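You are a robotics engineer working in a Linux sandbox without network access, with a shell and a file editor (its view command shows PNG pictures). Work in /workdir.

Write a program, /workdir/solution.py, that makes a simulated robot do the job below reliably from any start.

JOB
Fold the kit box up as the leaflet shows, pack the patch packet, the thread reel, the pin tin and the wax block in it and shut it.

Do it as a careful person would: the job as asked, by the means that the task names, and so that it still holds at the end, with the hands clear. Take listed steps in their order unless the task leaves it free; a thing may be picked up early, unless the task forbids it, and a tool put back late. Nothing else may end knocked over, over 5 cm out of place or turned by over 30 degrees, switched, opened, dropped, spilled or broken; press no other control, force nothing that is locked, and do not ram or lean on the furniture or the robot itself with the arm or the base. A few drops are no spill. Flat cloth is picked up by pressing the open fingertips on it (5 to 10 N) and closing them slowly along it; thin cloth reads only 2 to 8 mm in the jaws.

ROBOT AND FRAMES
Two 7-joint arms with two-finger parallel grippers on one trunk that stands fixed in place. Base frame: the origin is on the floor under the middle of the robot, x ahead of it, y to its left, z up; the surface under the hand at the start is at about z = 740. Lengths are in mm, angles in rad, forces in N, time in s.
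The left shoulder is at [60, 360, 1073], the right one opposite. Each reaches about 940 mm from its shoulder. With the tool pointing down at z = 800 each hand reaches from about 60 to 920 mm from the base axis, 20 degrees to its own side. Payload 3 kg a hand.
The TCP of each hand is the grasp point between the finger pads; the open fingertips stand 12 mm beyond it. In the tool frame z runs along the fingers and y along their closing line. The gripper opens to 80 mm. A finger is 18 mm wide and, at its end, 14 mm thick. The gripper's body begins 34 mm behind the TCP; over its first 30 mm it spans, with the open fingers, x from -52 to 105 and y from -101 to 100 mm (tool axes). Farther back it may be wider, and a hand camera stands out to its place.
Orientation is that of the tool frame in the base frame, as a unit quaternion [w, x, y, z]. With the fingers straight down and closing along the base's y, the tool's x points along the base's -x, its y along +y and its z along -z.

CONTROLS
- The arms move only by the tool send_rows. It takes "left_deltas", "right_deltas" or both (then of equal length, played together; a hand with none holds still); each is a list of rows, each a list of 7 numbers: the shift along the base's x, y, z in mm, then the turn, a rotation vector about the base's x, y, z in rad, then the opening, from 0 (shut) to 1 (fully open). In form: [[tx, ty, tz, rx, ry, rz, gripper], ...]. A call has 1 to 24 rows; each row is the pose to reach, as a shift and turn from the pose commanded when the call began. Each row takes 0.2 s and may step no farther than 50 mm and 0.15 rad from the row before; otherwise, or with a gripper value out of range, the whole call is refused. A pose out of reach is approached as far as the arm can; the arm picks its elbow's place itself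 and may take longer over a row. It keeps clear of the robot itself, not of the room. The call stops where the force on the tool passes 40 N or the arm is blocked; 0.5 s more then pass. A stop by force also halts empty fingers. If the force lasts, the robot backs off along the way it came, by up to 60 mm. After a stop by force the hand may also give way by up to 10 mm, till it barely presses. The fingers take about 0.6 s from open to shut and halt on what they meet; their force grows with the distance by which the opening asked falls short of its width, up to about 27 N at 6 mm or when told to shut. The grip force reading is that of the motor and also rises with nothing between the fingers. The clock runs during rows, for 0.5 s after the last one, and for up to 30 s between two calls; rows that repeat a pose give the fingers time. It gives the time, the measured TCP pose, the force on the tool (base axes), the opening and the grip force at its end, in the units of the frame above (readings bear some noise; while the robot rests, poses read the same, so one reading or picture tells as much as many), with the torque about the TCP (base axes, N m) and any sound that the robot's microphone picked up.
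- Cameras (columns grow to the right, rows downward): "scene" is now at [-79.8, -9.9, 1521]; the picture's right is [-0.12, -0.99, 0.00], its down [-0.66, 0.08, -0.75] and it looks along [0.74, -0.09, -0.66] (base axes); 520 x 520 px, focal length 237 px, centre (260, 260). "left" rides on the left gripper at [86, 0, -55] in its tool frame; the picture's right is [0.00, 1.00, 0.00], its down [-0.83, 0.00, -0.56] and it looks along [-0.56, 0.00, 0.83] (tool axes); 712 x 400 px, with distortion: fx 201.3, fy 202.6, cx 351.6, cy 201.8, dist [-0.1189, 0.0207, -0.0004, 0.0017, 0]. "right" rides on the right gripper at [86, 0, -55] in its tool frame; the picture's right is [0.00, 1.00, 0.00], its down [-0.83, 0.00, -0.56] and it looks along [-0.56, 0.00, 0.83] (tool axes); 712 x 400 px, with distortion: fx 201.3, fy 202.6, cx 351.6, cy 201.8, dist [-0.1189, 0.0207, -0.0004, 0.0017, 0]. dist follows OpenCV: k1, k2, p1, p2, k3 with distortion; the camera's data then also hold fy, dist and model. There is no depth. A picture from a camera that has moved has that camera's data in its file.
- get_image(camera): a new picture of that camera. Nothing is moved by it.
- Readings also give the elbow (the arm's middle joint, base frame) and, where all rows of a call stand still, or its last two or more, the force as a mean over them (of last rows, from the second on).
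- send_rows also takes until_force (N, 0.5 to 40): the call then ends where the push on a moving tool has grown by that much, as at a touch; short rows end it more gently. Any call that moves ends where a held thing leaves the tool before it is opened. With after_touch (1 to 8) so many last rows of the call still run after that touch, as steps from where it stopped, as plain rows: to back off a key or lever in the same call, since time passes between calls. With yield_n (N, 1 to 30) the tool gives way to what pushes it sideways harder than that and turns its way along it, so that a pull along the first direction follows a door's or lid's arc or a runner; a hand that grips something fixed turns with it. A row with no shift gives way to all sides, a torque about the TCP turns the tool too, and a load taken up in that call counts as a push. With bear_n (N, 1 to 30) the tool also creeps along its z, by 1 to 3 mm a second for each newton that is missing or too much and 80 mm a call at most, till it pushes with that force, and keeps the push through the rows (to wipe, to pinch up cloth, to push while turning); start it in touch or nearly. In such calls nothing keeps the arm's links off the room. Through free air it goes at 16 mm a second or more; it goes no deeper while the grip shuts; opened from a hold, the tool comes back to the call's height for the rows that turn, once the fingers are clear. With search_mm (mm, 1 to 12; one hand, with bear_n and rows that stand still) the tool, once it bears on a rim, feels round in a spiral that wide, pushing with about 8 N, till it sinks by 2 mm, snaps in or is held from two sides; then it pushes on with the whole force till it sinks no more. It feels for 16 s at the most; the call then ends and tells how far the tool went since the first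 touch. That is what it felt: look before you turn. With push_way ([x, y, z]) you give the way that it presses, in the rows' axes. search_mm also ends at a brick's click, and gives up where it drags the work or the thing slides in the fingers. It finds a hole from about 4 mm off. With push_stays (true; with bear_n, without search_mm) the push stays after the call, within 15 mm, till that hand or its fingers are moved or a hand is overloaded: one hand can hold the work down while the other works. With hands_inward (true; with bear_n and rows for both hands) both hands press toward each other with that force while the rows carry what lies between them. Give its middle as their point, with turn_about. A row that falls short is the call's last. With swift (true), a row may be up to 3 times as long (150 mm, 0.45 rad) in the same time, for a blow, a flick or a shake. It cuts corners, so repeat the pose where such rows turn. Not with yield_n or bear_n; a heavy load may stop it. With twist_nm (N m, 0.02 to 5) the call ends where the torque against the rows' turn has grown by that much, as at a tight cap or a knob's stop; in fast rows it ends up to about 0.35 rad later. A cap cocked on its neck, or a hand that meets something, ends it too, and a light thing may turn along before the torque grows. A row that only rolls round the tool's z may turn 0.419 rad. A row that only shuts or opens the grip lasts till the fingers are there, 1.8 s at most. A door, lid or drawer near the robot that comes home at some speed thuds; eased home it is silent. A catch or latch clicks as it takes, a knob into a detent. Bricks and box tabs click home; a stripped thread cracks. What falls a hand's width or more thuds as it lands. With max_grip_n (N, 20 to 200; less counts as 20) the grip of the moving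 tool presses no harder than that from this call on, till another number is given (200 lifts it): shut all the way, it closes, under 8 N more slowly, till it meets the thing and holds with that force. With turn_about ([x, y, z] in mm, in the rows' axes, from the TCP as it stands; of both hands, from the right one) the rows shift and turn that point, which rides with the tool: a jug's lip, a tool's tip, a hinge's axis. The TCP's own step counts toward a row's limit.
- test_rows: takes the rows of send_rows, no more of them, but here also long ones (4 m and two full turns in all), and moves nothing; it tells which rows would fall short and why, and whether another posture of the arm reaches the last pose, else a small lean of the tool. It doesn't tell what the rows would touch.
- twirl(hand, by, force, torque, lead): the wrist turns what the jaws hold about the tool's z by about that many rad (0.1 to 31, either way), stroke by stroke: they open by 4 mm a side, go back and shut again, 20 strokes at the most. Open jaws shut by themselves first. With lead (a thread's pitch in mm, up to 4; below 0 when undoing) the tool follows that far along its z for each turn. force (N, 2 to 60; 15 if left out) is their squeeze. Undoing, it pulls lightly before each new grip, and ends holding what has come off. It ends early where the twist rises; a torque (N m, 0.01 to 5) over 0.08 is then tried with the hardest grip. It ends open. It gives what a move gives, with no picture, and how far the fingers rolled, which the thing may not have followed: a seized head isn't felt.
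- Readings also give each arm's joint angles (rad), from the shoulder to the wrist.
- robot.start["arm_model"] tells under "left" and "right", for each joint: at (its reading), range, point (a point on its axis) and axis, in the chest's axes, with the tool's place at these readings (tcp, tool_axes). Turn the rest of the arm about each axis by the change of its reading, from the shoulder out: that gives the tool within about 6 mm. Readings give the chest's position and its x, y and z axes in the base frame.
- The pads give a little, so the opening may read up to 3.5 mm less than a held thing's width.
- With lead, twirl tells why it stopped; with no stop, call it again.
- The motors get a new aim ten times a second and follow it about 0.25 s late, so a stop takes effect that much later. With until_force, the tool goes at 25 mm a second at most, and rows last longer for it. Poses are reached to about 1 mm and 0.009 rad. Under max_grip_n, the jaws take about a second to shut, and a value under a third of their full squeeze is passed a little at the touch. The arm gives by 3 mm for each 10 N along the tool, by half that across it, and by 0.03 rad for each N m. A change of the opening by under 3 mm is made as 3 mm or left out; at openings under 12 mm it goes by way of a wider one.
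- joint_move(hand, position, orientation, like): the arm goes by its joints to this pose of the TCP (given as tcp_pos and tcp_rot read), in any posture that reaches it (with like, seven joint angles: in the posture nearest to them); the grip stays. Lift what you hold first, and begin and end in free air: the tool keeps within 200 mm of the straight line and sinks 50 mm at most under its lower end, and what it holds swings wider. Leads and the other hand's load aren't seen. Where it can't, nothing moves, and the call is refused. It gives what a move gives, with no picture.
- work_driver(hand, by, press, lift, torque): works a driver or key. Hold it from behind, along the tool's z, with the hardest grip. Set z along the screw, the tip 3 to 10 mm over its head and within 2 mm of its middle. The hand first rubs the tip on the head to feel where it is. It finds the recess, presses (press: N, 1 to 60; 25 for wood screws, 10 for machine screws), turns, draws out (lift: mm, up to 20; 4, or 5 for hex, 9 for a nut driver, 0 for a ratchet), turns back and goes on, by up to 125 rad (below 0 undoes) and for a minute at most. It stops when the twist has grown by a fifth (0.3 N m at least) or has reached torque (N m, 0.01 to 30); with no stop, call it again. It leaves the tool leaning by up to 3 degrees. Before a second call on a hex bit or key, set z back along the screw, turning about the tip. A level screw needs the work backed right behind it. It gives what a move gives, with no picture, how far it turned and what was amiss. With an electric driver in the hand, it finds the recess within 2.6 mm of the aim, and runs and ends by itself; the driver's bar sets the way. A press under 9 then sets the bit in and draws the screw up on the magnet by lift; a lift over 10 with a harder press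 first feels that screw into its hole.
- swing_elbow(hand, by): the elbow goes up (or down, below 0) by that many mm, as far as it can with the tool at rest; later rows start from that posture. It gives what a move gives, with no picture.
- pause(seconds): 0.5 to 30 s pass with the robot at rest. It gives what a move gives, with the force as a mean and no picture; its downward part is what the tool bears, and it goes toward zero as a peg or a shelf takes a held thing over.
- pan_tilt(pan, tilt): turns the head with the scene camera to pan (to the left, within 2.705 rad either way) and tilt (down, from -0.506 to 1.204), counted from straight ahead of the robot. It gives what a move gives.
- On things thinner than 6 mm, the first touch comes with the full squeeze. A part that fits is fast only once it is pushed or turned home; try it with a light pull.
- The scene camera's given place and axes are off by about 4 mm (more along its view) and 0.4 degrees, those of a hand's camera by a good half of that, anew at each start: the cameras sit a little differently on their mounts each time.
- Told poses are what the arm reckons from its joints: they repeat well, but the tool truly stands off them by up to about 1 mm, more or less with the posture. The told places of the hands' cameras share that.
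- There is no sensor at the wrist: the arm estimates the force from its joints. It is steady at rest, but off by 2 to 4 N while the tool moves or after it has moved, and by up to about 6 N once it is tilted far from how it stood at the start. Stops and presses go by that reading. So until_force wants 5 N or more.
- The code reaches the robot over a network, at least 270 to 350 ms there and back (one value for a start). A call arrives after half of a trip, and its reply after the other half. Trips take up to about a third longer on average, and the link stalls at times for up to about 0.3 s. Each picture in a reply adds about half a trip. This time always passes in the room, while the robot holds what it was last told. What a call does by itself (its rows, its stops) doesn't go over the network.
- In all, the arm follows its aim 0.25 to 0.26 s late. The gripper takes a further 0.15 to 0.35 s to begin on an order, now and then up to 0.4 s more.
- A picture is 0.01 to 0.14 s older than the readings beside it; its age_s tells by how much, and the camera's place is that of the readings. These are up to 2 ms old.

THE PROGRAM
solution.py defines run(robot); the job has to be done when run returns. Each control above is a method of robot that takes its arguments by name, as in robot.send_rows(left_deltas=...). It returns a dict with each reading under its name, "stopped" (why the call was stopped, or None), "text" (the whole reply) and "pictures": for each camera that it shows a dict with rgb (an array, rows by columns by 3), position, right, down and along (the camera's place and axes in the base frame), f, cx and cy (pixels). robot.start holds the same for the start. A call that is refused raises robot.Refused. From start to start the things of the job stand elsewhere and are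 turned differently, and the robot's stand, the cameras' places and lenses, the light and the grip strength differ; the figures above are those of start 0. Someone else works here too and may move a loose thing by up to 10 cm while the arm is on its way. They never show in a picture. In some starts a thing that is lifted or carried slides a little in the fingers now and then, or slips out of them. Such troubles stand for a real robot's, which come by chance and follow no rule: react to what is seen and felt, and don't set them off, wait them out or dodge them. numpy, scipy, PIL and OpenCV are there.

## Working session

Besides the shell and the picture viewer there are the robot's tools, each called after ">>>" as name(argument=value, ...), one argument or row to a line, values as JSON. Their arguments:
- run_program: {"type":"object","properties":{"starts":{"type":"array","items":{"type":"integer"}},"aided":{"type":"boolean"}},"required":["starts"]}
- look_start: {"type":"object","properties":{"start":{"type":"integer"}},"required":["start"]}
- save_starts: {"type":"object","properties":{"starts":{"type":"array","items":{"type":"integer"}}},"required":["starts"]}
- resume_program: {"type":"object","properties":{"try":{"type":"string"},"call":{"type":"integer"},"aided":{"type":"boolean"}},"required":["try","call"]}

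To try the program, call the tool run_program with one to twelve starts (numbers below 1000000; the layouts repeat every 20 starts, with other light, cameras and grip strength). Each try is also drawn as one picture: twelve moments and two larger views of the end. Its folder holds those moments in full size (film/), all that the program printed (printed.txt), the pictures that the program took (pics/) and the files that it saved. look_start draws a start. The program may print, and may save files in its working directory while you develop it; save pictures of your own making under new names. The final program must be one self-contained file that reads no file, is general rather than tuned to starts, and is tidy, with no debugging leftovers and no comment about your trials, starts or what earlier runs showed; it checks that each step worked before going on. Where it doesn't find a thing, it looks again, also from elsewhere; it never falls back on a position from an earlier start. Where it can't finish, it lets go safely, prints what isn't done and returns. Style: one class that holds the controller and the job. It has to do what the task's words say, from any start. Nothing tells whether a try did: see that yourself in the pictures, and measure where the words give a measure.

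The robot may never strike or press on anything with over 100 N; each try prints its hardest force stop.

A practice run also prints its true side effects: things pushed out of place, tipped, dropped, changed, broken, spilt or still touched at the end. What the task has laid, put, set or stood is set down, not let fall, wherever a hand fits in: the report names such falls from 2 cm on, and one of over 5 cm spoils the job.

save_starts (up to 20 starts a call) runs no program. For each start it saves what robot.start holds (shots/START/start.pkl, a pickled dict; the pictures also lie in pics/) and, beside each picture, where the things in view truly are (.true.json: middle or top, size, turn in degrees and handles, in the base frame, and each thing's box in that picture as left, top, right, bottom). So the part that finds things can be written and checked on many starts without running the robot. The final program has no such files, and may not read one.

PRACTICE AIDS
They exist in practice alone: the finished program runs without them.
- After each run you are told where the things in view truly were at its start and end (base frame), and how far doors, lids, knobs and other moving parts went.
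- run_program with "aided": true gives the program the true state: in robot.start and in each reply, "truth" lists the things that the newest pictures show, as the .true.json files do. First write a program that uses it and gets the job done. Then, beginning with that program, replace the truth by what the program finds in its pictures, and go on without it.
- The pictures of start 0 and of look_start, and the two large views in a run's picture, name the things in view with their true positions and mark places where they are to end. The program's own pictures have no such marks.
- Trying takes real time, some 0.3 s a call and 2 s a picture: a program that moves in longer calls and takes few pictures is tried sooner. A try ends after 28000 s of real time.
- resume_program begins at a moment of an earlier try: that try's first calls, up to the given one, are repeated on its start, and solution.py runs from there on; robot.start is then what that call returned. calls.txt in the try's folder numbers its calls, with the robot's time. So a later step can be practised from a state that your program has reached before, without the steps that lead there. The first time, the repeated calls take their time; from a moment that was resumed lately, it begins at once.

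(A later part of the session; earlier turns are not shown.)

```bash
cd /workdir && sed -n 420,900p main.py
```

```text
            before = self.box
            self.look(hand)
            if np.abs(self.box - before).max() < 15:
                before = self.box
                self.pin(other, *pin)
                view = self.look(hand)
                if np.abs(self.box - before).max() < 8:
                    return view
        raise RuntimeError('the box does not lie still')

    # ---- Seeing ----

    def picture(self, camera):
        return self.robot.get_image(camera=camera)['pictures'][camera]

    def view(self, camera):
        """A new picture, undistorted, as maps of how well each pixel fits each colour (1 at best)."""
        picture = self.picture(camera)
        focal, size = (355, (780, 780)) if camera == 'scene' else (300, (1100, 620))
        given = np.array([[picture['f'], 0, picture['cx'] - 0.5],
                          [0, picture.get('fy', picture['f']), picture['cy'] - 0.5], [0, 0, 1]])
        lens = np.array([[focal, 0, size[0] / 2], [0, focal, size[1] / 2], [0, 0, 1]])
        maps = cv2.initUndistortRectifyMap(given, np.array(picture.get('dist', np.zeros(5)), float), None,
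                                           lens, size, cv2.CV_32FC1)
        rgb = cv2.GaussianBlur(np.asarray(picture['rgb'], np.float32), (0, 0), 0.6)
        rgb = cv2.remap(rgb, *maps, cv2.INTER_LINEAR, borderValue=(-1e6,) * 3)
        view = self.mounted(dict(lens=lens, seen=(rgb[..., 0] >= 0).astype(np.uint8), told=(
            np.array(picture['position']), np.array([picture['right'], picture['down'], picture['along']]))),
            self.mount[camera])
        view['seen'] &= 1 - self.outline(view, self.hands_in_view(camera), grow=4)
        r, g, b = np.log(np.maximum(rgb, 0) + 4).transpose(2, 0, 1)
        colour = np.dstack([r - g, g - b, g])
        if camera not in self.card_colour:
            self.card_colour[camera] = self.card_sample(view, colour)
        red, yellow, light = (colour - self.card_colour[camera].astype(np.float32)).transpose(2, 0, 1)
        table = np.minimum(1.7 - np.hypot(red + 0.12, yellow + 0.125) / 0.035, (light + 0.4) / 0.2)
        mat = np.minimum(1.7 - np.hypot(red + 0.235, yellow + 0.335) / 0.05, (0.2 - light) / 0.1)
        fits = {'card': (red + yellow + 0.12) / 0.1,
                'brown': np.minimum((red + 0.01) / 0.08, (0.25 - np.abs(yellow - red + 0.1)) / 0.08),
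                'red': np.minimum((red - yellow - 0.35) / 0.25, (red - 0.1) / 0.1),
                'yellow': np.minimum((yellow - 0.27) / 0.2, (yellow - red - 0.15) / 0.15),
                'pale': np.minimum((-0.17 - yellow) / 0.05, (red + yellow + light / 4 + 0.43) / 0.1),
                'dark': (cv2.medianBlur(light, 5) + cv2.GaussianBlur(light, (0, 0), 6) - 2 * light - 0.3) / 0.3,
                'thread': np.min([(-0.3 - light) / 0.2, (red + 0.05) / 0.07, (red - yellow - 0.05) / 0.06], axis=0),
                'metal': np.minimum((-0.34 - red - yellow) / 0.07, (red + yellow + light / 8 + 0.53) / 0.05),
                'cloth': (-0.42 - red) / 0.1,
                'bare': np.maximum(table, mat)}
        view.update({name: np.clip(fit, -4, 1) * view['seen'] for name, fit in fits.items()}, light=light)
        return view

    def mounted(self, view, error):
        """The view from a camera that sits off its told place by this shift and turn."""
        position, axes = view['told']
        return {**view, 'position': position + error[:3] @ axes, 'matrix': view['lens'] @ turn(error[3:]) @ axes}

    def hands_in_view(self, camera):
        solids = []
        for hand in (L, R):
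            pose = self.measured(hand)
            parts = hand_solids(pose[6])
            if hand == camera:
                parts = [cuboid(-22, 22, -98, 98, -60, -34)] + parts[4:]
            solids += [edge_points(part, 12) @ tool_axes(pose).T + pose[:3] for part in parts]
        return solids

    def card_sample(self, view, colour):
        """The card's colour: read off the box, or before that is found, judged from the table's."""
        if self.box is None:
            table = self.outline(view, [placed(cuboid(350, 900, -400, 300, 0, 0), (0, 0, 0))])
            samples = colour[table & view['seen'] > 0]
            warmth = samples[:, 0] + samples[:, 1]
            low, high = np.percentile(warmth, (5, 95))
            return np.median(samples[np.abs(warmth - 0.58 * high - 0.42 * low) < 0.08], axis=0) + (0.12, 0.125, -0.22)
        card = self.outline(view, self.box_solids()) & view['seen'] > 0
        if card.sum() < 500:
            raise RuntimeError('the box is not in view')
        return np.median(colour[card], axis=0)

    def project(self, view, points):
        """Pixels of base frame points, and whether they lie in front of the camera."""
        points = (points - view['position']) @ view['matrix'].T
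        return points[..., :2] / np.maximum(points[..., 2:], 8), points[..., 2] > 8

    def outline(self, view, solids, grow=0):
        """Mask of the pixels that these convex solids cover."""
        mask = np.zeros(view['seen'].shape, np.uint8)
        for solid in solids:
            pixels, ahead = self.project(view, solid)
            if ahead.sum() > 2:
                cv2.fillConvexPoly(mask, cv2.convexHull(np.round(16 * pixels[ahead]).astype(np.int32)), 1, shift=4)
        return cv2.dilate(mask, np.ones((2 * grow + 1,) * 2, np.uint8)) if grow else mask

    def rim(self, view, solids, outer=True):
        """Points on the rims of convex solids, as blends of their corners, with normals in the picture."""
        corners = np.vstack(solids)
        pixels, ahead = self.project(view, corners)
        blends, normals, first = [np.zeros((0, len(corners)))], [np.zeros((0, 2))], 0
        for solid in solids:
            own = np.arange(first, first + len(solid))
            first += len(solid)
            if not ahead[own].all():
                continue
            hull = own[cv2.convexHull(pixels[own].astype(np.float32), returnPoints=False)[:, 0]]
            for a, b in zip(hull, np.roll(hull, -1)):
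                count, (du, dv) = int(np.linalg.norm(corners[a] - corners[b]) / 3.4), pixels[b] - pixels[a]
                if count and np.hypot(du, dv) > 2:
                    blend = np.zeros((count, len(corners)))
                    blend[:, a] = (np.arange(count) + 0.5) / count
                    blend[:, b] = 1 - blend[:, a]
                    blends.append(blend)
                    normals.append(np.tile(np.array([dv, -du]) / np.hypot(du, dv), (count, 1)))
        blends, normals = np.vstack(blends), np.vstack(normals)
        if not len(blends):
            return blends, normals
        across = self.project(view, blends @ corners)[0][:, None] + normals[:, None] * [[-5], [0], [2.5], [5]]
        keep = sample(view['seen'], across).min(axis=1) > 0
        if outer:
            keep &= sample(self.outline(view, solids), across[:, 2:]).max(axis=1) == 0
        return blends[keep], normals[keep]

    def edges(self, image, pixels, normals, reach):
        """For each pixel, how far along its normal the image drops most, and by how much."""
        offsets = np.arange(-reach - 2, reach + 2.1, 0.5)
        lines = pixels[:, None] + normals[:, None] * offsets[:, None]
        profile = sum(sample(image, lines + k * normals[:, None, ::-1] * (1, -1)) for k in (-1.5, 0, 1.5)) / 3
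        drop, offsets = profile[:, :-6] - profile[:, 6:], offsets[3:-3]
        best = np.clip((np.minimum(drop, 2 + drop / 10) * (1 - 0.4 * (offsets / reach) ** 2)).argmax(axis=1),
                       1, len(offsets) - 2)
        a, b, c = (drop[np.arange(len(best)), best + k] for k in (-1, 0, 1))
        return offsets[best] + np.clip((a - c) / np.minimum(a - 2 * b + c, -1e-6), -2, 2) / 4, b

    def fit(self, model, values, spread, reach=14):
        """Adjust values till the model's rims lie on edges. The model gives (view, colour, solids) triples.

        Returns the values and the share of the rims that has an edge under it.
        """
        first = np.array(values, float)
        values, share = first.copy(), 0.0
        for reach in np.geomspace(reach, 3, 7):
            rows, misses, hits = [np.diag(1 / np.array(spread, float))], [(first - values) / spread], []
            nudged = [model(values + step) for step in 0.05 * np.eye(len(values))]
            for k, (view, colour, solids) in enumerate(model(values)):
                blends, normals = self.rim(view, solids)
                if not len(blends):
                    continue
                points = blends @ np.vstack(solids)
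                pixels = self.project(view, points)[0]
                zoom = np.maximum(1, 230 / np.linalg.norm(points - view['position'], axis=1, keepdims=True))
                offsets, drops = self.edges(view[colour], pixels, normals * zoom, reach)
                slopes = [((self.project(parts[k][0], blends @ np.vstack(parts[k][2]))[0] - pixels)
                           * normals / zoom).sum(1) for parts in nudged]
                weights = 0.5 * np.clip(drops, 0, 1) / np.sqrt(1 + (3 * offsets / reach) ** 2)
                rows.append(np.array(slopes).T / 0.05 * weights[:, None])
                misses.append(offsets * weights)
                hits += list((np.abs(offsets) < 2) & (drops > 0.5))
            values += np.linalg.lstsq(np.vstack(rows), np.concatenate(misses), rcond=None)[0]
            share = np.sum(hits) / max(len(hits), 16)
        return values, share

    def best_cover(self, view, solids, place, span):
        """The place, within this span of the given one, where the solids cover most card."""
        card = np.maximum(view['card'], -1)

        def cover(place):
            mask = self.outline(view, [placed(solid, place) for solid in solids])
            return cv2.mean(card, mask)[0] * cv2.countNonZero(mask)

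        for steps in ((30, 30, 10), (10, 10, 3)):
            x, y, yaw = (step * np.arange(-(half // step), half // step + 1) for half, step in zip(span, steps))
            place = max(place + np.array(np.meshgrid(x, y, yaw)).reshape(3, -1).T, key=cover)
            span = (20, 20, 6)
        return place

    def top_view(self, view, colour, area, height, cell):
        """A colour's map over the area (x0, x1, y0, y1) at this height; rows go along y."""
        x, y = np.meshgrid(np.arange(*area[:2], cell), np.arange(*area[2:], cell))
        pixels, ahead = self.project(view, np.dstack([x, y, np.full(x.shape, TABLE + height)]))
        return np.maximum(sample(view[colour], pixels), -1) * ahead

    def search(self, view, looks, area, yaws, cell):
        """The place in the area where a thing's top matches best, and how well (1 at best)."""
        corners = np.vstack(sum(looks.values(), []))
        maps = {colour: self.top_view(view, colour, area, corners[:, 2].max(), cell) for colour in looks}
        rim = round(10 / cell)
        half = int(np.hypot(corners[:, 0], corners[:, 1]).max() / cell) + rim + 1
        best = (None, -9)
        for yaw in yaws:
            matches = []
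            for colour, solids in looks.items():
                inner = np.zeros((2 * half + 1,) * 2, np.uint8)
                for solid in solids:
                    pixels = np.round(placed(solid, (0, 0, yaw))[:, :2] / cell + half).astype(np.int32)
                    cv2.fillConvexPoly(inner, cv2.convexHull(pixels), 1)
                outer = cv2.dilate(inner, np.ones((2 * rim + 1,) * 2, np.uint8)) - inner
                matches.append(cv2.filter2D(maps[colour], -1, (inner / inner.sum() - outer / outer.sum()) / 2,
                                            borderType=cv2.BORDER_CONSTANT))
            match = (np.min(matches, axis=0) + np.mean(matches, axis=0)) / 2
            row, column = np.unravel_index(match.argmax(), match.shape)
            if match.max() > best[1]:
                best = (np.array([area[0] + column * cell, area[2] + row * cell, yaw], float), match.max())
        return best

    # ---- Seeing the box ----

    def panels(self, **angles):
        """The panels in the box frame, folded as far as is known."""
        fold = {**self.fold, **angles}
        frames, solids = {}, []
        for name, (parent, point, axis, outline) in PANELS.items():
            rotation, shift = frames.get(parent, (np.eye(3), np.array([0, 0, MID])))
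            if parent:
                bend, point = turn(np.array([*axis, 0]) * fold[name]), np.array([*point, 0])
                rotation, shift = rotation @ bend, shift + rotation @ (point - bend @ point)
            frames[name] = rotation, shift
            solids.append(prism(outline, -1.2, 1.2) @ rotation.T + shift)
        return solids

    def box_solids(self, place=None, **angles):
        return [placed(panel, self.box if place is None else place) for panel in self.panels(**angles)]

    def fit_box(self, view, place, reach=20):
        """Fit the box's place to the picture; tells whether it fits well."""
        panels = self.panels()
        place, share = self.fit(lambda place: [(view, 'card', [placed(panel, place) for panel in panels])],
                                place, (10, 10, 4), reach)
        if share > 0.55:
            self.box = place
        return share > 0.55

    def find_box_in(self, view):
        """Find the box anew; if it is not where it was, search round about."""
        if not self.fit_box(view, self.box):
            if not self.fit_box(view, self.best_cover(view, self.panels(), self.box, (120, 120, 30))):
                raise RuntimeError('the box is not seen clearly')
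        return view

    def look(self, camera):
        return self.find_box_in(self.view(camera))

    def angle(self, view, panel, low, high):
        """The angle within these bounds at which the panel's edges show best."""
        still = self.box_solids(**{panel: low - 1})

        def showing(angle):
            total = 0.0
            for solid, before in zip(self.box_solids(**{panel: angle}), still):
                blends, normals = self.rim(view, [solid], outer=False) if np.any(solid != before) else ([], [])
                if len(blends):
                    across = self.project(view, blends @ solid)[0][:, None] + normals[:, None] * [[-1.5], [1.5]]
                    card = np.clip(-np.diff(sample(view['card'], across))[:, 0], 0, 1)
                    light = np.clip(np.diff(sample(view['light'], across))[:, 0] / 0.2, -1, 1)
                    edge = np.unique(normals, axis=0, return_inverse=True)[1].ravel()
                    total += card.sum() + np.abs(np.bincount(edge, light)).sum()
            return total

        best = max(np.arange(low, high + 1, 2.0), key=showing)
        self.fold[panel] = max(best + np.arange(-1.5, 2, 0.5), key=showing)
        return self.fold[panel]

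    def check(self, camera, panel, scan, good):
        """Look whether a panel has come to stand at a good angle."""
        view = self.view(camera)
        self.angle(view, panel, *scan)
        self.fit_box(view, self.box)
        angle = self.angle(view, panel, *scan)
        if not good[0] <= angle <= good[1]:
            raise RuntimeError(f'the {panel} stands at {angle:.0f} degrees')

    def find_box(self):
        """Find the flat box with the head's camera."""
        for hand in (L, R):
            self.rest(hand)
        self.box = None
        self.card_colour.clear()
        view = self.view('scene')
        place, _ = self.search(view, {'card': self.panels()}, (200, 1000, -640, 400), range(0, 360, 4), 6)
        if not self.fit_box(view, place, 8):
            self.robot.pan_tilt(pan=float(np.arctan2(place[1], place[0])), tilt=0.9)
            raise RuntimeError('the box is not seen')

    def calibrate(self, hand):
        """Find how a hand's camera sits on its mount, from views of the box from three sides."""
        self.rest(OTHER[hand])
        shoulder = np.array(SHOULDER[hand][:2])
        reach = self.box[:2] - shoulder
        spot = shoulder + reach * min(1, 660 / np.linalg.norm(reach))
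        views = []
        for azimuth in self.wrist_middle(hand, spot) + np.sign(WRIST_MIDDLE[hand]) * np.array([-90, 0, 90]):
            self.travel(hand, self.at(hand, 0, 0, 150, azimuth, place=(*spot, 0)))
            views.append(self.view(hand))
        panels = self.panels()

        def model(values):
            solids = [placed(panel, values[6:]) for panel in panels]
            return [(self.mounted(view, values[:6]), 'card', solids) for view in views]

        values, share = self.fit(model, [*self.mount[hand], *self.box], (4, 4, 4, 0.4, 0.4, 0.4, 20, 20, 5), 24)
        if share < 0.68:
            self.find_box()
            raise RuntimeError('the views of the box do not agree')
        self.mount[hand], self.box = values[:6], values[6:]

    # ---- Seeing the things ----

    def without(self, view, solids, colours, value=-1):
        """The view with these solids painted over in the colours' maps."""
        hidden = self.outline(view, solids, grow=2) > 0
        return {**view, **{colour: np.where(hidden, np.float32(value), view[colour]) for colour in colours}}

    def leaflet_solids(self):
        return [] if self.leaflet is None else [placed(LEAFLET_STAND, self.leaflet)]

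    def find_leaflet(self, views):
        views = [self.without(view, self.box_solids(), ['card'], 0) for view in views]
        place = self.best_cover(views[-1], LEAFLET_FIGURES, np.array([820, -200, 0]), (120, 270, 0))
        place, share = self.fit(lambda place: [(view, 'card', [placed(figure, place) for figure in LEAFLET_FIGURES])
                                               for view in views], place, (10, 10, 2), 9)
        self.leaflet = place if share > 0.35 else None

    def fit_thing(self, view, lie, place):
        height = self.ground(place)
        return self.fit(lambda place: [(view, colour, [placed(solid, place, height) for solid in solids])
                                       for colour, solids in lie.looks.items()], place, (8, 8, 15), 9)

    def seat(self, view, name, grip):
        """How far towards the camera a thing sits in the upright left hand's jaws, and whether it sits level."""
        pose = self.measured(L)
        tip = pose[:3] + tool_axes(pose) @ TIP

        def model(values):
            place = (*(tip[:2] + values[0] * way(pose[3])), pose[3] - grip.azimuth)
            return [(view, colour, [placed(solid, place, tip[2] - TABLE - grip.gap + values[1]) for solid in solids])
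                    for colour, solids in self.lie[name].looks.items()]

        values, share = self.fit(model, (0, 0), (12, 1), 24)
        return values[0], share > 0.23

    def sighting(self, views, name, lie, area):
        """How surely a thing that lies so is seen within the area (0 if it is not), and where."""
        fallen = lie is not THINGS[name][0]
        others = [placed(self.lie[other].solid, place) for other, place in self.but(name).items()
                  if fallen or self.lie[other].looks.keys() & lie.looks.keys()]
        found = []
        for view in views:
            view = self.without(view, others + self.leaflet_solids(), lie.looks)
            place, match = self.search(view, lie.looks, area, range(0, lie.symmetry, 12), 3)
            if (match > 0.43 and self.on_table(place)) if fallen else match > 0.36:
                found.append((place, match, view))
        if not found:
            return 0, None
        place, match, view = max(found, key=lambda result: result[1])
        place, share = max((self.fit_thing(view, lie, place + (0, 0, yaw)) for yaw in (0, -20, 20)),
                           key=lambda result: result[1])
        return (match + share - 0.2 * fallen) * (share > 0.4), place

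    def find_thing(self, views, name, area):
        """Look for a thing within the area; notes its place and lie, and tells whether it was seen."""
        lies = THINGS[name] if name in self.upset else [self.lie[name]]
        sure, place, lie = max(((*self.sighting(views, name, lie, area), lie) for lie in lies),
                               key=lambda result: result[0])
        if sure:
            self.things[name], self.lie[name] = place, lie
        return bool(sure)

    def room(self, points):
        """How far the bare table goes on round all these points."""
        return sample(self.bare, (points[None, :, :2] - BENCH[::2]) / 5).min()

    def on_table(self, place):
        return self.room(place[None]) > 10 or np.hypot(*(place - self.box)[:2]) < 220

    def in_box(self, place):
        return bool(np.all(np.abs(local((*place[:2], 0), self.box)[:2]) < (80, 70)))

    def ground(self, place):
        return 2 * MID if self.in_box(place) else 0

    def survey(self, names):
        """Find the leaflet, the room on the table and these things with the left hand's camera."""
        self.rest(R)
        views, missing = [], list(names)
        for name in names:
            self.things.pop(name, None)
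        for place in ((470, 170, 180), (640, 170, 180), (560, -20, 160), (560, 330, 200), (560, 120, 90)):
            self.rise(L, 160)
            self.fly(L, [self.at(L, 0, 0, 290, 0, place=place)])
            views.append(self.view(L))
            if len(views) >= 2:
                if self.leaflet is None:
                    self.find_leaflet(views)
                self.map_table(views)
                missing = [name for name in missing if not self.find_thing(views, name, BENCH)]
                if not missing:
                    return
        self.upset.update(missing)
        raise RuntimeError(f'the {missing[0]} is not seen')

    def map_table(self, views):
        """Note where the table is bare and where cloth lies on it."""
        bare, cloth = (np.max([cv2.medianBlur(self.top_view(view, colour, BENCH, height, 5), 5) for view in views], 0)
                       for colour, height in (('bare', 0), ('cloth', 30)))
        bare = cv2.morphologyEx((bare > 0).astype(np.uint8), cv2.MORPH_CLOSE, np.ones((15, 15), np.uint8))
        self.bare = 5 * cv2.distanceTransform(np.pad(bare[1:-1, 1:-1], 1), cv2.DIST_L2, 3)
        rows, columns = np.nonzero(cv2.morphologyEx((cloth > 0).astype(np.uint8), cv2.MORPH_OPEN,
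                                                    np.ones((8, 8), np.uint8))[::2, ::2])
        self.clutter = np.array([(BENCH[0] + 10 * x, BENCH[2] + 10 * y, TABLE + z)
                                 for y, x in zip(rows, columns) for z in (20, 60)]).reshape(-1, 3)

    # ---- Handling the things ----

    def obstacles(self, name, things, leaflet=True):
        """Points on all that the hand must keep off when it handles this thing."""
        solids = self.box_solids() + [placed(self.lie[other].solid, place)
                                      for other, place in things.items() if other != name]
        points = [edge_points(solid) for solid in solids] + [self.clutter]
        for wedge in self.leaflet_solids() if leaflet else []:
            points += [edge_points(wedge, 8), np.linspace(np.linspace(wedge[0], wedge[3], 25),
                                                          np.linspace(wedge[4], wedge[7], 25), 30).reshape(-1, 3)]
        points = np.vstack(points)
        return points[points[:, 2] > TABLE + MID]

    def clearance(self, pose, points):
        """How near the gripper at this pose comes to the points; 25 counts as far."""
        points = (points[np.linalg.norm(points[:, :2] - pose[:2], axis=1) < 260] - pose[:3]) @ tool_axes(pose)
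        gaps = [np.linalg.norm(np.maximum(np.maximum(solid.min(0) - points, points - solid.max(0)), 0), axis=1)
                for solid in hand_solids(pose[6])]
        return np.min(gaps, initial=25)

    def gripping(self, place, grip, height=0, opening=None):
        """The left hand's pose for a grip on a thing at this place and height."""
        pad = height + grip.gap + (TIP[2] - PAD[2]) * cos(grip.lean) + abs(TIP_CORNER[0] * sin(grip.lean))
        return self.at(L, *grip.shift * way(grip.azimuth), pad, grip.azimuth,
                       grip.width + 2 * grip.play if opening is None else opening,
                       grip.lean * way(grip.azimuth), PAD, place)

    def choose_grip(self, name, upright, things=None, margin=0):
        """The best grip on a thing, or None. An upright one, across its narrow way, fits into the box."""
        things = things or self.things
        place, points, grips = things[name], self.obstacles(name, things), self.lie[name].grips
        gaps = (IN_BOX,) if self.in_box(place) else (2,) if upright else (2, 7)
        best = (-np.inf, None)
        for (azimuth, width, off), lean, play, side, gap in itertools.product(
                grips, (0,) if upright else (0, -15, 15, -28, 28, -38, -46), (9, 4), (0, 1), gaps):
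            grip = Grip(azimuth, width, lean, play, side * off * int(np.sign(lean)), gap)
            pose = self.gripping(place, grip, self.ground(place))
            if ((side and not grip.shift) or (upright and width > grips[0][1])
                    or not self.reaches(L, pose, (WRIST_FAR + 10 if upright else WRIST_FARTHEST) - margin)):
                continue
            merit = (play - abs(lean) / 4 - 3 * side - width / 10 - 2 * gap - max(0, self.stretch(L, pose) - WRIST_FAR)
                     - abs(pose[3] - self.wrist_middle(L, pose)) / 40)
            if merit + 25 > best[0]:
                room = self.clearance(pose, points)
                if room > 2 + margin and merit + room > best[0]:
                    best = (merit + room, grip)
        return best[1]

    def pick(self, name, upright):
        """Take a thing with the left hand and lift it a little; returns the grip and the seat in it."""
        for _ in range(4):
            before, lie = self.things[name], self.lie[name]
            grip = self.choose_grip(name, upright)
            if grip is None:
                raise RuntimeError(f'the hand finds no room at the {name}')
            self.rise(L, 130)
            over = self.gripping(before, grip, 90)
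            self.fly(L, [self.changed(over, rise=max(0, self.aim[L][2] - over[2]) / 2), over])
            if not self.find_thing([self.view(L)], name, around(before, 190)):
                self.survey([name])
            place = self.things[name]
            period = self.lie[name].symmetry
            place[2] = before[2] + (place[2] - before[2] + period / 2) % period - period / 2
            if np.abs(place - before).max() > 12 or self.lie[name] is not lie:
                continue
            self.fly(L, [self.gripping(place, grip, 40 if self.in_box(place) else 33)], 25)
            near, share = self.fit_thing(self.view(L), lie, place)
            if share > 0.4 and np.abs(near - place)[:2].max() < 5:
                break
        else:
            raise RuntimeError(f'the {name} does not lie still')
        self.move({L: [self.gripping(place, grip, self.ground(place))]}, 5, until_force=10)
        if self.reply['stopped']:
```

```bash
cd /workdir && sed -n 900,1250p main.py
```

```text
        if self.reply['stopped']:
            raise RuntimeError(f'the fingers meet something at the {name}')
        self.gripped[L] = name
        self.upset.add(name)
        self.set_jaws(L, 0, max_grip_n=20)
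        self.check_grip(grip)
        seat = self.seat(self.view(L), name, grip)[0] if upright else None
        self.move({L: [self.gripping(place, grip, CARRY, 0)]}, 5)
        self.check_grip(grip)
        return grip, seat

    def check_grip(self, grip):
        if not -6 < self.reply['left_width'] - grip.width < 4:
            raise RuntimeError(f'the {self.gripped[L]} is not in the fingers')

    def lower(self, place, grip, floor=0):
        """Lower the held thing till it stands; returns how far above the floor that is."""
        self.check_grip(grip)
        self.move({L: [self.gripping(place, grip, floor, 0)]}, 4, until_force=8)
        self.check_grip(grip)
        return self.aim[L][2] - self.gripping(place, grip, floor)[2]

    def release(self, place, grip):
        self.things[self.gripped[L]] = np.array(place, float)
        self.upset.remove(self.gripped[L])
        self.set_jaws(L, grip.width + 6)
        self.gripped[L] = None
        self.move({L: [self.changed(self.aim[L], rise=55)]}, 12)

    def carry(self, name, grip, place):
        """Carry the held thing to over a place, on a straight or bowed way where it can stay low."""
        start, points = self.things[name], self.obstacles(name, self.things, leaflet=False)
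        everything = self.obstacles(name, self.things)
        radius = max(np.hypot(*self.lie[name].solid[:, :2].T).max(), grip.width / 2 + 26) + 20
        shift, shares = place[:2] - start[:2], np.linspace(0, 1, 21)[:, None]
        across = way(np.degrees(np.arctan2(shift[0], -shift[1]))) * sin(180 * shares)
        routes = []
        for bow in (0, -50, 50, -100, 100, -150, 150):
            poses = np.linspace(self.gripping(start, grip, 0, 0), self.gripping(place, grip, 0, 0), len(shares))
            poses[:, :2] += bow * across
            near = np.linalg.norm(points[:, None, :2] - (start[:2] + shares * shift + bow * across), axis=2) < radius
            heights = maximum_filter1d(np.max(near * (points[:, 2:] - TABLE), axis=0), 3) + CARRY
            poses[:, 2] += heights
            if not bow or all(self.reaches(L, pose) and self.clearance(pose, everything) > 12 for pose in poses[2:-2]):
                routes.append((heights.mean() + abs(bow) / 25, poses))
        self.move({L: list(min(routes, key=lambda route: route[0])[1])}, 25, 5)
        self.check_grip(grip)

    def in_the_way(self, points, margin=14):
        """Whether any of these points lies where the box or the fingers at work on it will go."""
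        blank = (-138, 138, -191, 328)
        zones = [(between(self.box, FRONT_STATION, share), blank) for share in np.linspace(0, 1, 14)]
        zones += [(self.box, (0, 185, -65, 65)), (FRONT_STATION, (-195, 195, -150, 65)),
                  (FRONT_STATION, (-5, 40, -285, 0)), (BACK_STATION, (-130, 130, -130, 390))]
        for place, (x0, x1, y0, y1) in zones:
            x, y, _ = local(points, place).T
            if np.any((x > x0 - margin) & (x < x1 + margin) & (y > y0 - margin) & (y < y1 + margin)):
                return True
        return False

    def parking(self, name, grip):
        """A place near by for the thing, out of the way and easy to take it from."""
        start, points = self.things[name], self.obstacles(name, self.things)
        rim = edge_points(self.lie[name].solid, 15)
        spots = [(x, y) for x in range(380, 781, 20) for y in range(0, 481, 20)]
        spots.sort(key=lambda spot: np.hypot(*(spot - start[:2])))
        free = [other for other in self.unpacked() if other != name and self.choose_grip(other, False, self.but(name))]
        for room, others in ((30, free), (12, free), (12, [])):
            for spot in spots:
                for yaw in start[2] + np.array([0, 30, -30, 60, -60, 90, -90]):
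                    place = np.array([*spot, yaw])
                    outline = placed(rim, place)
                    pose, things = self.gripping(place, grip), {**self.things, name: place}
                    if (self.room(outline) > room and not self.in_the_way(outline, 24)
                            and np.linalg.norm(points[:, None, :2] - outline[::3, :2], axis=2).min() > room + 10
                            and self.reaches(L, pose) and self.clearance(pose, points) > room / 2
                            and self.choose_grip(name, True, things, 6)
                            and all(self.choose_grip(other, False, things) for other in others)):
                        return place
        raise RuntimeError(f'there is no room to put the {name} aside')

    def but(self, name):
        return {other: place for other, place in self.things.items() if other != name}

    def unpacked(self):
        return [name for name in THINGS if name not in self.things or not self.in_box(self.things[name])]

    def put_aside(self, name):
        """Move a thing to a better place; first its neighbour, if that keeps the hand from it."""
        for other in self.unpacked():
            if (other != name and not self.choose_grip(name, False)
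                    and self.choose_grip(name, False, self.but(other)) and self.choose_grip(other, False)):
                self.put_aside(other)
        grip, _ = self.pick(name, upright=False)
        place = self.parking(name, grip)
        self.carry(name, grip, place)
        self.lower(place, grip)
        self.release(place, grip)

    def clear_table(self):
        """Put aside what lies in the way of the folding."""
        for _ in range(4):
            self.survey(THINGS)
            names = [name for name, place in self.things.items()
                     if self.in_the_way(placed(edge_points(self.lie[name].solid), place))]
            if not names:
                return
            for name in names:
                self.put_aside(name)
        raise RuntimeError(f'the {names[0]} stays in the way')

    def stow(self, name, grip, seat):
        """Carry the held thing over the front wall and set it down in its slot."""
        x, y, last_y = SLOTS[name]

        def slot(y):
            return np.array([*placed((x, y, 0), self.box)[:2], self.box[2] + 270 - grip.azimuth])

        def over(y, height=OVER_WALL):
            return self.gripping(slot(y), grip, height, 0)

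        def take_back(y, trouble):
            back = [] if y == BEFORE_BOX else [over(y, OVER_WALL + 50), over(BEFORE_BOX, OVER_WALL + 50)]
            self.move({L: back + [self.gripping(self.things[name], grip, OVER_WALL, 0)]}, 25, 5)
            raise RuntimeError(f'the {name} {trouble}')

        self.carry(name, grip, slot(BEFORE_BOX))
        for halt in (BEFORE_BOX, min(y, 0)):
            self.fly(L, [over(halt)], 25)
            self.check_grip(grip)
            view = self.view(L)
            now, level = self.seat(view, name, grip)
            slid = now - seat
            if not level or abs(slid) > 15:
                take_back(halt, 'has slid in the fingers')
        held = placed(self.lie[name].solid, slot(halt - slid), OVER_WALL)
        try:
            self.find_box_in({**view, 'seen': view['seen'] & (1 - self.outline(view, [held], grow=12))})
        except RuntimeError:
            take_back(halt, 'is not seen over the box')
        y += slid
        self.fly(L, [over(y)], 25)
        floor = max(2 * MID, IN_BOX - grip.gap)
        height = self.lower(slot(y), grip, floor)
        for _ in range(2):
            if height > 9:      # it stands on a wall or on its neighbour
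                y += -5 * np.sign(y - slid) if height > 32 else -3
                self.move({L: [self.changed(self.aim[L], rise=6), over(y, floor + height + 6)]}, 4)
                height = self.lower(slot(y), grip, floor)
        if height > 32:
            take_back(y, 'does not go in')
        self.move({L: [over(last_y + slid, floor + height + 0.5)]}, 4, until_force=8)
        self.release(slot(last_y), grip)

    def pack(self, name):
        """Put a thing into its slot in the box, unless it has fallen there or is not to be had from elsewhere in it."""
        self.rest(R)
        self.rise(L, 160)
        self.fly(L, [self.at(L, 0, -120, 290, 0)])
        self.look(L)
        self.survey([other for other in THINGS if other == name or other in self.unpacked()])
        place, grip = self.things[name], self.choose_grip(name, True, margin=2)
        off = np.abs(local((*place[:2], 0), self.box)[:2] - SLOTS[name][::2]).max()
        if self.in_box(place) and (off < 12 or not grip):
            return
        if not grip:
            self.put_aside(name)
        self.stow(name, *self.pick(name, upright=True))
        self.travel(L, self.at(L, 0, 0, 150, 270, 80))
        if not (self.find_thing([self.look(L)], name, around(self.box, 130)) and self.in_box(self.things[name])):
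            raise RuntimeError(f'the {name} is not seen in the box')

    # ---- Ways to fold ----

    def lift_edge(self, hand, panel, spot, azimuth, last=54):
        """Break a flat panel's crease in: bear on its cut edge with a finger's back and swing it up."""
        out, crease, length = EDGES[panel]
        other = OTHER[hand]
        pinning = self.aim[other].copy()
        against = np.array([*(turn([0, 0, self.box[2]])[:2, :2] @ out), 0, 0, 0, 0, 0])
        corner = (0, -FINGER * out @ way(azimuth - 90), TIP[2])

        def edge(angle, bite, z=0):
            rise = length * sin(angle)
            return self.at(hand, *(out * (crease + length * cos(angle) - bite) + spot), z + rise,
                           azimuth, 0, out * min(12, 1.3 * rise), corner)

        # A first stroke leaves the edge a little up, where the finger gets a surer hold of it.
        swing = [(0, bite) for bite in np.arange(-4.5, 3.1, 1.5)] + [
            (1, 5), (2, 8), (3.5, 10), (6, 12), (9, 12), (13, 12), (18, 12), (24, 12), (30, 12), (36, 11),
            (42, 10), (48, 8), (54, 6), (60, 4)]
        self.travel(hand, edge(0, -12, 90), edge(0, -12, 14))
        self.move({hand: [edge(0, -8, 6)]}, 10)
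        self.move({hand: [edge(0, -6, z) for z in (4, 2.5, 1.6, 1, 0.5, 0, -0.5, -1, -1.4)]})
        skim = np.clip(self.measured(hand)[2] - TIP[2] - TABLE, -1, 1) + SKIM
        for top in (30, last):
            self.move({hand: [edge(0, -6, skim)] * 2}, 1.5)
            stroke = [(angle, bite) for angle, bite in swing if angle <= top]
            shares = [max(0, bite - 3) / 2 for _, bite in stroke]
            self.move({hand: [edge(angle, bite - share, skim) for (angle, bite), share in zip(stroke, shares)],
                       other: [pinning + against * share for share in shares]}, turn_step=8.4)
            self.move({hand: [edge(top, 0), edge(top, -5), edge(0, -10, length * sin(top))], other: [pinning]}, 12)
        self.travel(hand, self.at(hand, *(out * (crease + length + 25) + spot), 130, azimuth))
        self.check(hand, panel, (0, 60), (LIFTED, 60))

    def push_over(self, hand, panel, spot, azimuth, top, seconds=0, lean=(0, 0), face=FINGER):
        """Fold a raised panel far past upright, since it springs back by nearly half."""
        out, crease, length = EDGES[panel]
        radius = length - 8.5

        def finger(distance, z, share=0):
            return self.at(hand, *(out * (crease + distance + face) + spot), z, azimuth, 0, np.multiply(lean, share))

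        def pushing(angle, off=0):
            share = np.clip(angle / 60 - 1, 0, 1)
            if angle <= 90:
                return finger(length * cos(angle) + MID * sin(angle) + off,
                              max(5, MID + length * sin(angle) - 9.5), share)
            return finger(radius * cos(angle) + MID * sin(angle), MID + radius * sin(angle) - MID * cos(angle), share)

        first = np.clip(self.fold[panel] - 14, 15, 75)
        self.travel(hand, self.changed(pushing(first, 12), 90), self.changed(pushing(first, 12), rise=9))
        slow = 12 if top > 150 else 3
        self.move({hand: [pushing(first, 7)] + [pushing(angle) for angle in np.arange(top - 18, first, -7)[::-1]]
                   + [pushing(angle) for angle in np.linspace(top - 16, top, slow)]}, 8)
        if seconds:
            self.robot.pause(seconds=seconds)
        self.move({hand: [pushing(angle) for angle in np.arange(top, 90, -10)]
                   + [finger(25, radius), finger(45, radius), finger(45, 90)]}, 14)
        self.travel(hand, finger(45, 130))

    def slide_box(self, hand, x, y, azimuth, station, play):
        """Slide the box to a station by an upright panel that the hand has pinched."""
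        start, first = self.box, self.aim[hand][3]
        poses = []
        for share in np.linspace(0, 1, 12):
            place = between(start, station, share)
            poses.append(self.at(hand, x, y, 23, azimuth, place=place))
            poses[-1][3] = first + place[2] - start[2]
        self.move({hand: poses}, 15, 4)
        self.box = np.array(station, float)
        self.set_jaws(hand, play)
        self.gripped[hand] = None
        self.rise(hand, 130)
        self.look(hand)
        if np.abs(self.box - station)[:2].max() > 30 or abs(wrap(self.box[2] - station[2])) > 8:
            raise RuntimeError('the box has not come along')

    def swing_ear(self, side, end, top):
        """Fold a side's ear at the front (-1) or back (1) end with the flank of the left fingers."""
        s = SIGN[side]
        flip = 90 - 90 * s + 90 * (end + 1)

        def flank(angle, z=17, off=0):
            along, outward = np.array([-s * sin(angle), end * cos(angle)]), np.array([s * cos(angle), end * sin(angle)])
            held = np.clip(angle, -25, 140)
            half = 9 * cos(angle - held) + FINGER * abs(sin(angle - held))
            pose = self.at(L, *((s * 88, end * EAR_Y) + 44 * along + (MID + half + off) * outward), z,
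                           flip + s * end * 60)
            pose[3] += s * end * (held - 60)
            return pose

        first = np.clip(self.fold[f'{side} {"front" if end < 0 else "back"} ear'], -45, 60)
        self.travel(L, flank(first, HOVER, 20))
        self.move({L: [flank(first, off=20)]}, 25)
        self.move({L: [flank(first, off=6)] + [flank(angle) for angle in np.arange(top, first, -7)[::-1]]}, 7)
        self.move({L: [flank(angle) for angle in np.linspace(top, 78, 11)] + [flank(78, off=10), flank(78, 85, 10)]}, 25)

    def nudge_side(self, side):
        """Push a side back upright; folding its ear has drawn it out."""
        s = SIGN[side]

        def beside(gap, z):
            return self.at(L, s * (88 + FINGER + gap), -50, z, 90 - 180 * s)

        self.fly(L, [beside(25, 85), beside(25, 36), beside(10, 36)], 25)
        self.move({L: [beside(-2.5, 36)] * 2}, 2)
        self.move({L: [beside(15, 36), beside(15, HOVER)]}, 25)

    def lock_tabs(self, x):
        """Bring the inner wall's tabs over their slots with the left jaws and press them home with the palm."""
        def astride(y, z, opening):
            return self.at(L, x, y, z, 0, opening)

        def press(opening, *depths):
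            self.set_jaws(L, opening)
            for depth in depths:
                z = self.measured(L)[2] - TIP[2] - TABLE - depth
                self.move({L: [astride(-EAR_Y - depth / 4, z, opening)] * 2}, 2, until_force=40)
            self.move({L: [astride(-EAR_Y, 13, opening)]}, 4)

        self.move({L: [astride(y, 13, opening) for y, opening in np.linspace((-71, 28), (-EAR_Y, 8), 8)]})
        self.set_jaws(L, 0, max_grip_n=200)
        press(14, 10, 14)
        # Shut jaws would hold the wall fast by friction; set to about its thickness, they only guide it.
        for play in (-0.1, -0.7, -1, -0.4, -1.3, -0.8, 0.1, -1.6, -0.5, -1.1):
            if self.clicks < 2:
                press(FRONT_THICKNESS + play, 12, 14, 15.5)
                press(14, 10, 14)
        self.set_jaws(L, 40)
        self.travel(L, astride(-60, 150, 80))
        if not self.clicks:
            raise RuntimeError('the tabs have not clicked in')

    def lid_pose(self, wall, lid, bite=1, distance=38):
        """The right hand behind the lid at these two angles, its tip so far from the lid's crease."""
        crease, length = (FLOOR_Y, MID) + WALL * way(wall), LID + MID
        lean = np.clip(172 - wall - lid, -3, 45)
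        if wall + lid + lean < 90:
            y, z = crease + (length - bite) * way(wall + lid) - (length - distance) * way(90 - lean)
        else:
            y, z = crease + distance * way(wall + lid) + (MID - bite) * way(wall + lid - 90)
        return self.at(R, 0, y, z, 90, 0, (0, lean), TIP_CORNER)

    def press_front(self):
        """Hold the tray down by its front wall, with the left hand leaning out of the lid's way."""
        self.travel(R, self.at(R, 0, 400, 200, 90, 0, (0, 20)))
        self.travel(L, self.at(L, 0, -40 - self.fold['lid'], 200, 270, 80))
        self.look(L)
        self.pin(L, 0, -81, 270, 0, (0, -43), z=55, force=14)

    def lid_path(self):
        """The right hand's poses from behind the leaning lid to where it holds the back wall upright."""
        walls = np.arange(90, np.clip(self.fold['back wall'] - 15, 15, 70) - 1, -5)[::-1]
        if self.fold['lid']:
            return [self.lid_pose(wall, self.fold['lid']) for wall in walls]
        return [self.lid_pose(wall, 0, 0, 130 - 2 * max(0, wall - 70)) for wall in walls]

    def stand_lid(self):
        self.travel(R, self.at(R, 0, 330, 170, 90, 0, (0, 30)), self.at(R, 0, 330, 60, 90, 0, (0, 45), TIP_CORNER))
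        self.move({R: self.lid_path()}, 20)
        self.move({R: [self.lid_pose(90, self.fold['lid'] + 2)]}, 10)

    # ---- The steps ----

    def turn_box(self):
        """Raise the right side and slide the box by it to where both arms reach it."""
        right_works = (self.box[2] % 360 > 172 and self.reaches(L, self.at(L, -20, -105, 3, 180))
                       and self.reaches(R, self.at(R, 165, 55, 0, 90)))
        hand, end = (R, 1) if right_works else (L, -1)
        if self.fold['right side'] < LIFTED:
            self.set_up(hand, (165, 45 * end, 90 * end), -25, -45 * end, 180)
            self.lift_edge(hand, 'right side', (0, 45 * end), 90 * end)
        self.set_up(hand, (165, 55 * end, 90 * end), -20, -105 * end, 180, 80)
        self.push_over(hand, 'right side', (0, 55 * end), 90 * end, 100)
        self.check(hand, 'right side', (0, 90), (30, 90))

        def astride(share, z=22):
            return self.at(hand, SIDE_X + 16 * share, 55 * end, z, 90 * end, 80 * share)

        self.fly(hand, [astride(1, 90), astride(1)], 25)
```

```bash
cd /workdir && sed -n 1250,1500p main.py; cat TL; cat tl.py
```

```text
        self.fly(hand, [astride(1, 90), astride(1)], 25)
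        self.gripped[hand] = 'right side'
        self.move({hand: [astride(share) for share in np.linspace(1, 0, 8)]})
        if not 0.5 < self.set_jaws(hand, 0) < 6:
            raise RuntimeError('the right side is not in the fingers')
        self.rest(OTHER[hand])
        self.slide_box(hand, SIDE_X, 55 * end, 90 * end, FRONT_STATION, 80)
        self.rest(hand)

    def fold_side(self, side):
        panel, s = side + ' side', SIGN[side]
        if self.fold[panel] < LIFTED:
            self.set_up(L, (165 * s, -45, 270), -25 * s, 45, 0)
            self.lift_edge(L, panel, (0, -45), 270)
        self.set_up(L, (145 * s, -55, 270), 0, 105, 0, 80)
        again = self.fold[panel] > 70
        self.push_over(L, panel, (0, -55), 270, 170 if again else 164, 25 if again else 15, (0, -6))
        self.fold.update({side + ' front ear': -36, side + ' back ear': -36})
        self.check(L, panel, (0, 120), (88, 104))

    def fold_ear(self, side, end):
        panel = f'{side} {"front" if end < 0 else "back"} ear'
        if end < 0:
            self.set_up(L, (60 * SIGN[side], -90, 270), 0, 165, 0, 80)
        else:
            self.set_up(L, (60 * SIGN[side], 40, 270), 0, 305, 90, 80, (0, 8))
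        self.swing_ear(side, end, (162 if end < 0 else 165) + (6 if self.fold[panel] > 60 else 0))
        if end < 0:
            self.nudge_side(side)
        self.travel(L, self.at(L, 40 * SIGN[side], -40 if end < 0 else 90, 130, 270))
        self.fold[side + ' side'] = 90
        self.check(L, panel, (-50, 120), (78, 100))

    def fold_front(self):
        """Raise the front wall and roll its top and inner wall over the ears till the tabs click in."""
        x = 18
        self.set_up(L, (x, -220, 0), -55, 95, 180, 80)
        if self.fold['inner wall'] < LIFTED:
            self.lift_edge(L, 'inner wall', (x, 0), 0, last=60)

        def rolling(wall, roll):
            total = wall + roll
            top = (-FLOOR_Y, MID) + WALL * way(180 - wall) + 6.7 * way(180 - wall - 0.55 * roll)
            reach = 48.2 if total <= 90 else 38.2 if total <= 180 else np.interp(total, (180, 240), (24.2, 41))
            y, z = top + reach * way(180 - total) + MID * way(270 - total)
            y, z = y - (FINGER if total <= 180 else 0), max(5, z - 10) if total <= 90 else z
            opening = 42 if total < 180 else y + 86.1
            return self.at(L, x, y - opening / 2, z, 0, opening)

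        def astride(y, z, opening):
            return self.at(L, x, y, z, 0, opening)

        def righting(wall, opening, lean, rise=0):
            y, z = (-FLOOR_Y, MID + rise) + 40 * way(180 - wall) + 4.5 * way(270 - wall)
            return self.at(L, x, y, z, 0, opening, (0, -lean), (0, opening / 2, TIP[2]))

        stages = [(0, 10), (0, 30), (10, 45), (40, 50), (65, 52), (85, 55), (91, 70), (91, 89), (90, 110),
                  (90, 130), (90, 150)]
        if self.fold['front wall'] < 30:
            self.travel(L, astride(-235, 90, 42), astride(-235, 14, 42))
            self.move({L: [astride(-230, 5, 42), rolling(*stages[0])]}, 4)
        else:
            # A wall that has sprung back is stood up with the outer finger first.
            stages = stages[8:]
            self.travel(L, righting(25, 80, 28, 90), righting(25, 80, 28))
            self.move({L: [righting(wall, 80, 28) for wall in range(30, 94, 7)]
                       + [righting(93, opening, 28) for opening in (70, 60, 50, 42, 42)]}, 5)
            self.move({L: [rolling(*stages[0])]}, 3, 3)
        self.fold.update({'front wall': 52, 'wall top': 25, 'inner wall': 77})
        for a, b in zip(stages, stages[1:]):
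            self.move({L: [rolling(*angles) for angles in np.linspace(a, b, 5)[1:]]}, 5)
        self.rise(R)
        self.lock_tabs(x)
        self.fold.update({'wall top': 87, 'inner wall': 93, 'left front ear': 90, 'right front ear': 90})
        self.check(L, 'front wall', (0, 110), (82, 98))

    def draw_box_on(self):
        """Slide the box by its front wall to where both arms reach its lid."""
        self.rest(R)
        self.travel(L, self.at(L, 0, -EAR_Y, 130, 0, 40))
        self.look(L)
        self.fly(L, [self.at(L, 0, -EAR_Y, z, 0, 40) for z in (80, 22)], 20)
        self.gripped[L] = 'front wall'
        if not 5 < self.set_jaws(L, 0) < 14:
            raise RuntimeError('the front wall is not in the fingers')
        self.slide_box(L, 0, -EAR_Y, 0, BACK_STATION, 40)

    def fold_wing(self, side):
        panel, s = side + ' lid wing', SIGN[side]
        if self.fold[panel] < LIFTED:
            self.set_up(L, (151 * s, 200, 270), -30 * s, 288, 90 + 90 * s, 0, (-12 if s > 0 else 4, 0))
            self.lift_edge(L, panel, (0, 200), 270)
        self.set_up(L, (140 * s, 202, 270), 0, 308, 90, 80, (0, 10))
        self.push_over(L, panel, (0, 202), 270, 172, 12 if self.fold[panel] > 70 else 0, (0, -10))
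        self.check(L, panel, (0, 130), (88, 115))

    def fold_flap(self):
        """Crease the flap to short of square, so that it will spring against the inner wall and hold."""
        spot, pin = (-30, 355, 180), (20, 165, 270, 0, (0, -15))
        if self.fold['lid flap'] < LIFTED:
            self.set_up(R, spot, *pin)
            self.lift_edge(R, 'lid flap', (-30, 0), 180)
        self.set_up(R, spot, *pin)
        top = 142 + (2 * (72 - self.fold['lid flap']) if self.fold['lid flap'] > 55 else 0)
        self.push_over(R, 'lid flap', (0, 0), 90, top, 0, (0, 10), face=9)
        self.stand_by(L, self.aim[L])
        self.travel(R, self.at(R, 40, 250, 130, 180, 80))
        self.check(R, 'lid flap', (0, 110), (60, 100))

    def fold_back_wall(self):
        """Raise the lid by its left wing, then stand the back wall upright; it stays leaning back."""
        def on_wing(angle, opening=0, off=0):
            y, z = (FLOOR_Y, MID) + 140 * way(angle) + 21 * way(angle + 90) + off * way(angle + 52)
            return self.at(R, -LID_X, y, z, 90, opening, (0, 38 - angle))

        self.rise(L)
        self.press_front()
        if self.fold['back wall'] < 15:
            self.fly(R, [on_wing(0, 30, 110), on_wing(0, 30, 40)])
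            self.move({R: [on_wing(0, 30)]}, 10)
            self.gripped[R] = 'left lid wing'
            if not 0.5 < self.set_jaws(R, 0) < 6:
                raise RuntimeError('the wing is not in the fingers')
            self.move({R: [on_wing(angle) for angle in np.linspace(3, 60, 16)]}, 12)
            self.move({R: [on_wing(angle) for angle in np.linspace(55, 28, 6)]}, 20)
            self.set_jaws(R, 30)
            self.gripped[R] = None
            self.move({R: [on_wing(28, 30, 90)]}, 20)
            self.fold['back wall'] = 27
        self.stand_lid()
        self.robot.pause(seconds=10)
        self.move({R: self.lid_path()[::-1] + [self.at(R, 0, 330, 60, 90, 0, (0, 45), TIP_CORNER)]}, 20)
        self.travel(R, self.at(R, 0, 400, 200, 90, 0, (0, 20)))
        self.travel(L, self.at(L, -110, 40, 170, 270))
        self.check(L, 'back wall', (0, 90), (30, 90))

    def shut(self):
        """Swing the lid down, tuck its flap in behind the inner wall and press it home."""
        def tucking(y, z):
            return self.at(L, 0, y, max(z, 66), 270, 0, (0, -28), TIP_CORNER)

        def on_flap(lid, flap, off=0):
            crease = (FLOOR_Y, MID + WALL) + LID * way(90 + lid)
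            return tucking(*(crease + 29 * way(90 + lid + flap) + (MID + off) * way(lid + flap)))

        self.press_front()
        self.stand_lid()
        lids = np.linspace(self.fold['lid'] + 5, 56, 11)
        self.fold.update({'back wall': 52, 'lid': 42})      # how it springs back if it is let go
        self.move({R: [self.lid_pose(90, lid) for lid in lids]}, 4)
        self.pins[L] = False
        self.move({L: [self.at(L, 0, y, 62, 270, 0, (0, -43)) for y in (-84, -135)] + [on_flap(56, 50, 25)]}, 6)
        self.move({L: [on_flap(56, flap) for flap in range(50, 116, 5)]}, 4)
        angles = np.linspace((56, 115), (79, 108), 18)
        self.move({L: [on_flap(lid, flap) for lid, flap in angles],
                   R: [self.lid_pose(90, lid, 1.5) for lid, _ in angles]}, 8)
        if np.linalg.norm(self.force(L)) > 14:
            raise RuntimeError('the flap is caught on the front wall')
        self.move({R: [self.lid_pose(90, 80, 2.5)]})
        self.move({L: [tucking(-80, 70), tucking(-110, 77), tucking(-140, 110)]}, 5)
        self.move({R: [self.lid_pose(90, lid, bite) for lid, bite in ((85, 3), (90, 3), (92, 5))]}, 1.5)
        self.robot.pause(seconds=10)
        self.move({R: [self.lid_pose(90, 92, bite) for bite in (-3, -20)]}, 2)
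        self.rest(R)
        self.robot.pause(seconds=5)
        self.travel(L, self.at(L, 0, -90, 200, 270, 80))
        view = self.view(L)
        if sum(self.find_thing([view], name, around(self.box, 130)) for name in THINGS) > 1:
            raise RuntimeError('the lid has sprung open')
        self.fold.update({'back wall': 89, 'lid flap': 87})
        self.travel(L, self.at(L, -20, -30, 150, 180, 80), self.at(L, -20, -30, 100, 180, 80))
        self.check(L, 'lid', (0, 96), (85, 100))

    # ---- The job ----

    def let_go(self):
        """Set down or release what the hands hold, and lift them clear."""
        for hand in (L, R):
            if self.gripped[hand] in THINGS and self.set_jaws(hand, 0) > 10:
                self.move({hand: [self.changed(self.aim[hand], 2)]}, 4, until_force=8)
            if self.gripped[hand] or 4 < self.reply[hand + '_width'] < 45:
                self.set_jaws(hand, min(80, self.reply[hand + '_width'] + (8 if self.gripped[hand] in THINGS else 30)))
                self.gripped[hand] = None
            self.move({hand: [self.changed(self.aim[hand], rise=20)]}, 4, until_force=25)
            self.pins[hand] = False
            self.rise(hand, 130)
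        for hand in (L, R):
            if self.reply[hand + '_joint angles'][5] < 0:       # the wrist has flipped over
                self.rest(OTHER[hand])
                self.set_elbow_out(hand, self.resting(hand))

    def attempt(self, step, *arguments, tries=5):
        for _ in range(tries):
            try:
                step(*arguments)
                return True
            except (RuntimeError, self.robot.Refused) as trouble:
                print(f'{step.__name__} {" ".join(map(str, arguments))}: {trouble}')
                try:
                    self.let_go()
                except (RuntimeError, self.robot.Refused) as trouble:
                    print(f'letting go: {trouble}')
        return False

    def steps(self):
        return [
            ('find the box', self.find_box),
            ('set up the right camera', self.calibrate, R),
            ('set up the left camera', self.calibrate, L),
            ('clear the table', self.clear_table),
            ('turn the box', self.turn_box),
            *((f'fold the {side} side', self.fold_side, side) for side in (L, R)),
            *((f'fold the {side} front ear', self.fold_ear, side, -1) for side in (L, R)),
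            ('fold the front wall', self.fold_front),
            ('clear the way on', self.clear_table),
            ('draw the box on', self.draw_box_on),
            *((f'fold the {side} back ear', self.fold_ear, side, 1) for side in (R, L)),
            *((f'fold the {side} wing', self.fold_wing, side) for side in (L, R)),
            ('fold the flap', self.fold_flap),
            ('fold the back wall', self.fold_back_wall),
            *((f'pack the {name}', self.pack, name) for name in THINGS),
            ('shut the lid', self.shut)]

    def run(self):
        steps = self.steps()
        while steps and self.attempt(*steps[0][1:]):
            steps.pop(0)
        for hand in (R, L):
            self.attempt(self.rest, hand, tries=2)
        print('Not done: ' + ', '.join(step[0] for step in steps) if steps else 'The box is packed and shut.')


def run(robot):
    KitBoxJob(robot).run()
python3 tl.py 066 'pin tin' 15,16,17,18,19,20,21,22,23; echo; python3 tl.py 066 'thread reel' 15,16,17,18,19,30,31,32,33,34,35; echo; python3 tl.py 064_start24 'pin tin' 109,110,113,114,115; echo;  python3 tl.py 064_start23 'pin tin' 101,102,103; echo; python3 tl.py 064_start20 'pin tin' 115,116,117,118
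"""tl.py run name i,j,.. : all lies in single pictures"""
import sys,pv,numpy as np
from main import *
np.set_printoptions(precision=0,suppress=True)
P=pv.load(sys.argv[1]); name=sys.argv[2]
for i in map(int,sys.argv[3].split(',')):
    p=P[i]; j,c=pv.job(p); v=j.view(p['cam'])
    area=BENCH if v['position'][2]>1050 else around(j.aim[L],190)
    print(i,'far ' if area is BENCH else 'near',' | '.join('%.2f %s'%j.sighting([v],name,l,area) for l in THINGS[name]).replace('. ',' ').replace('.]',']'))
```

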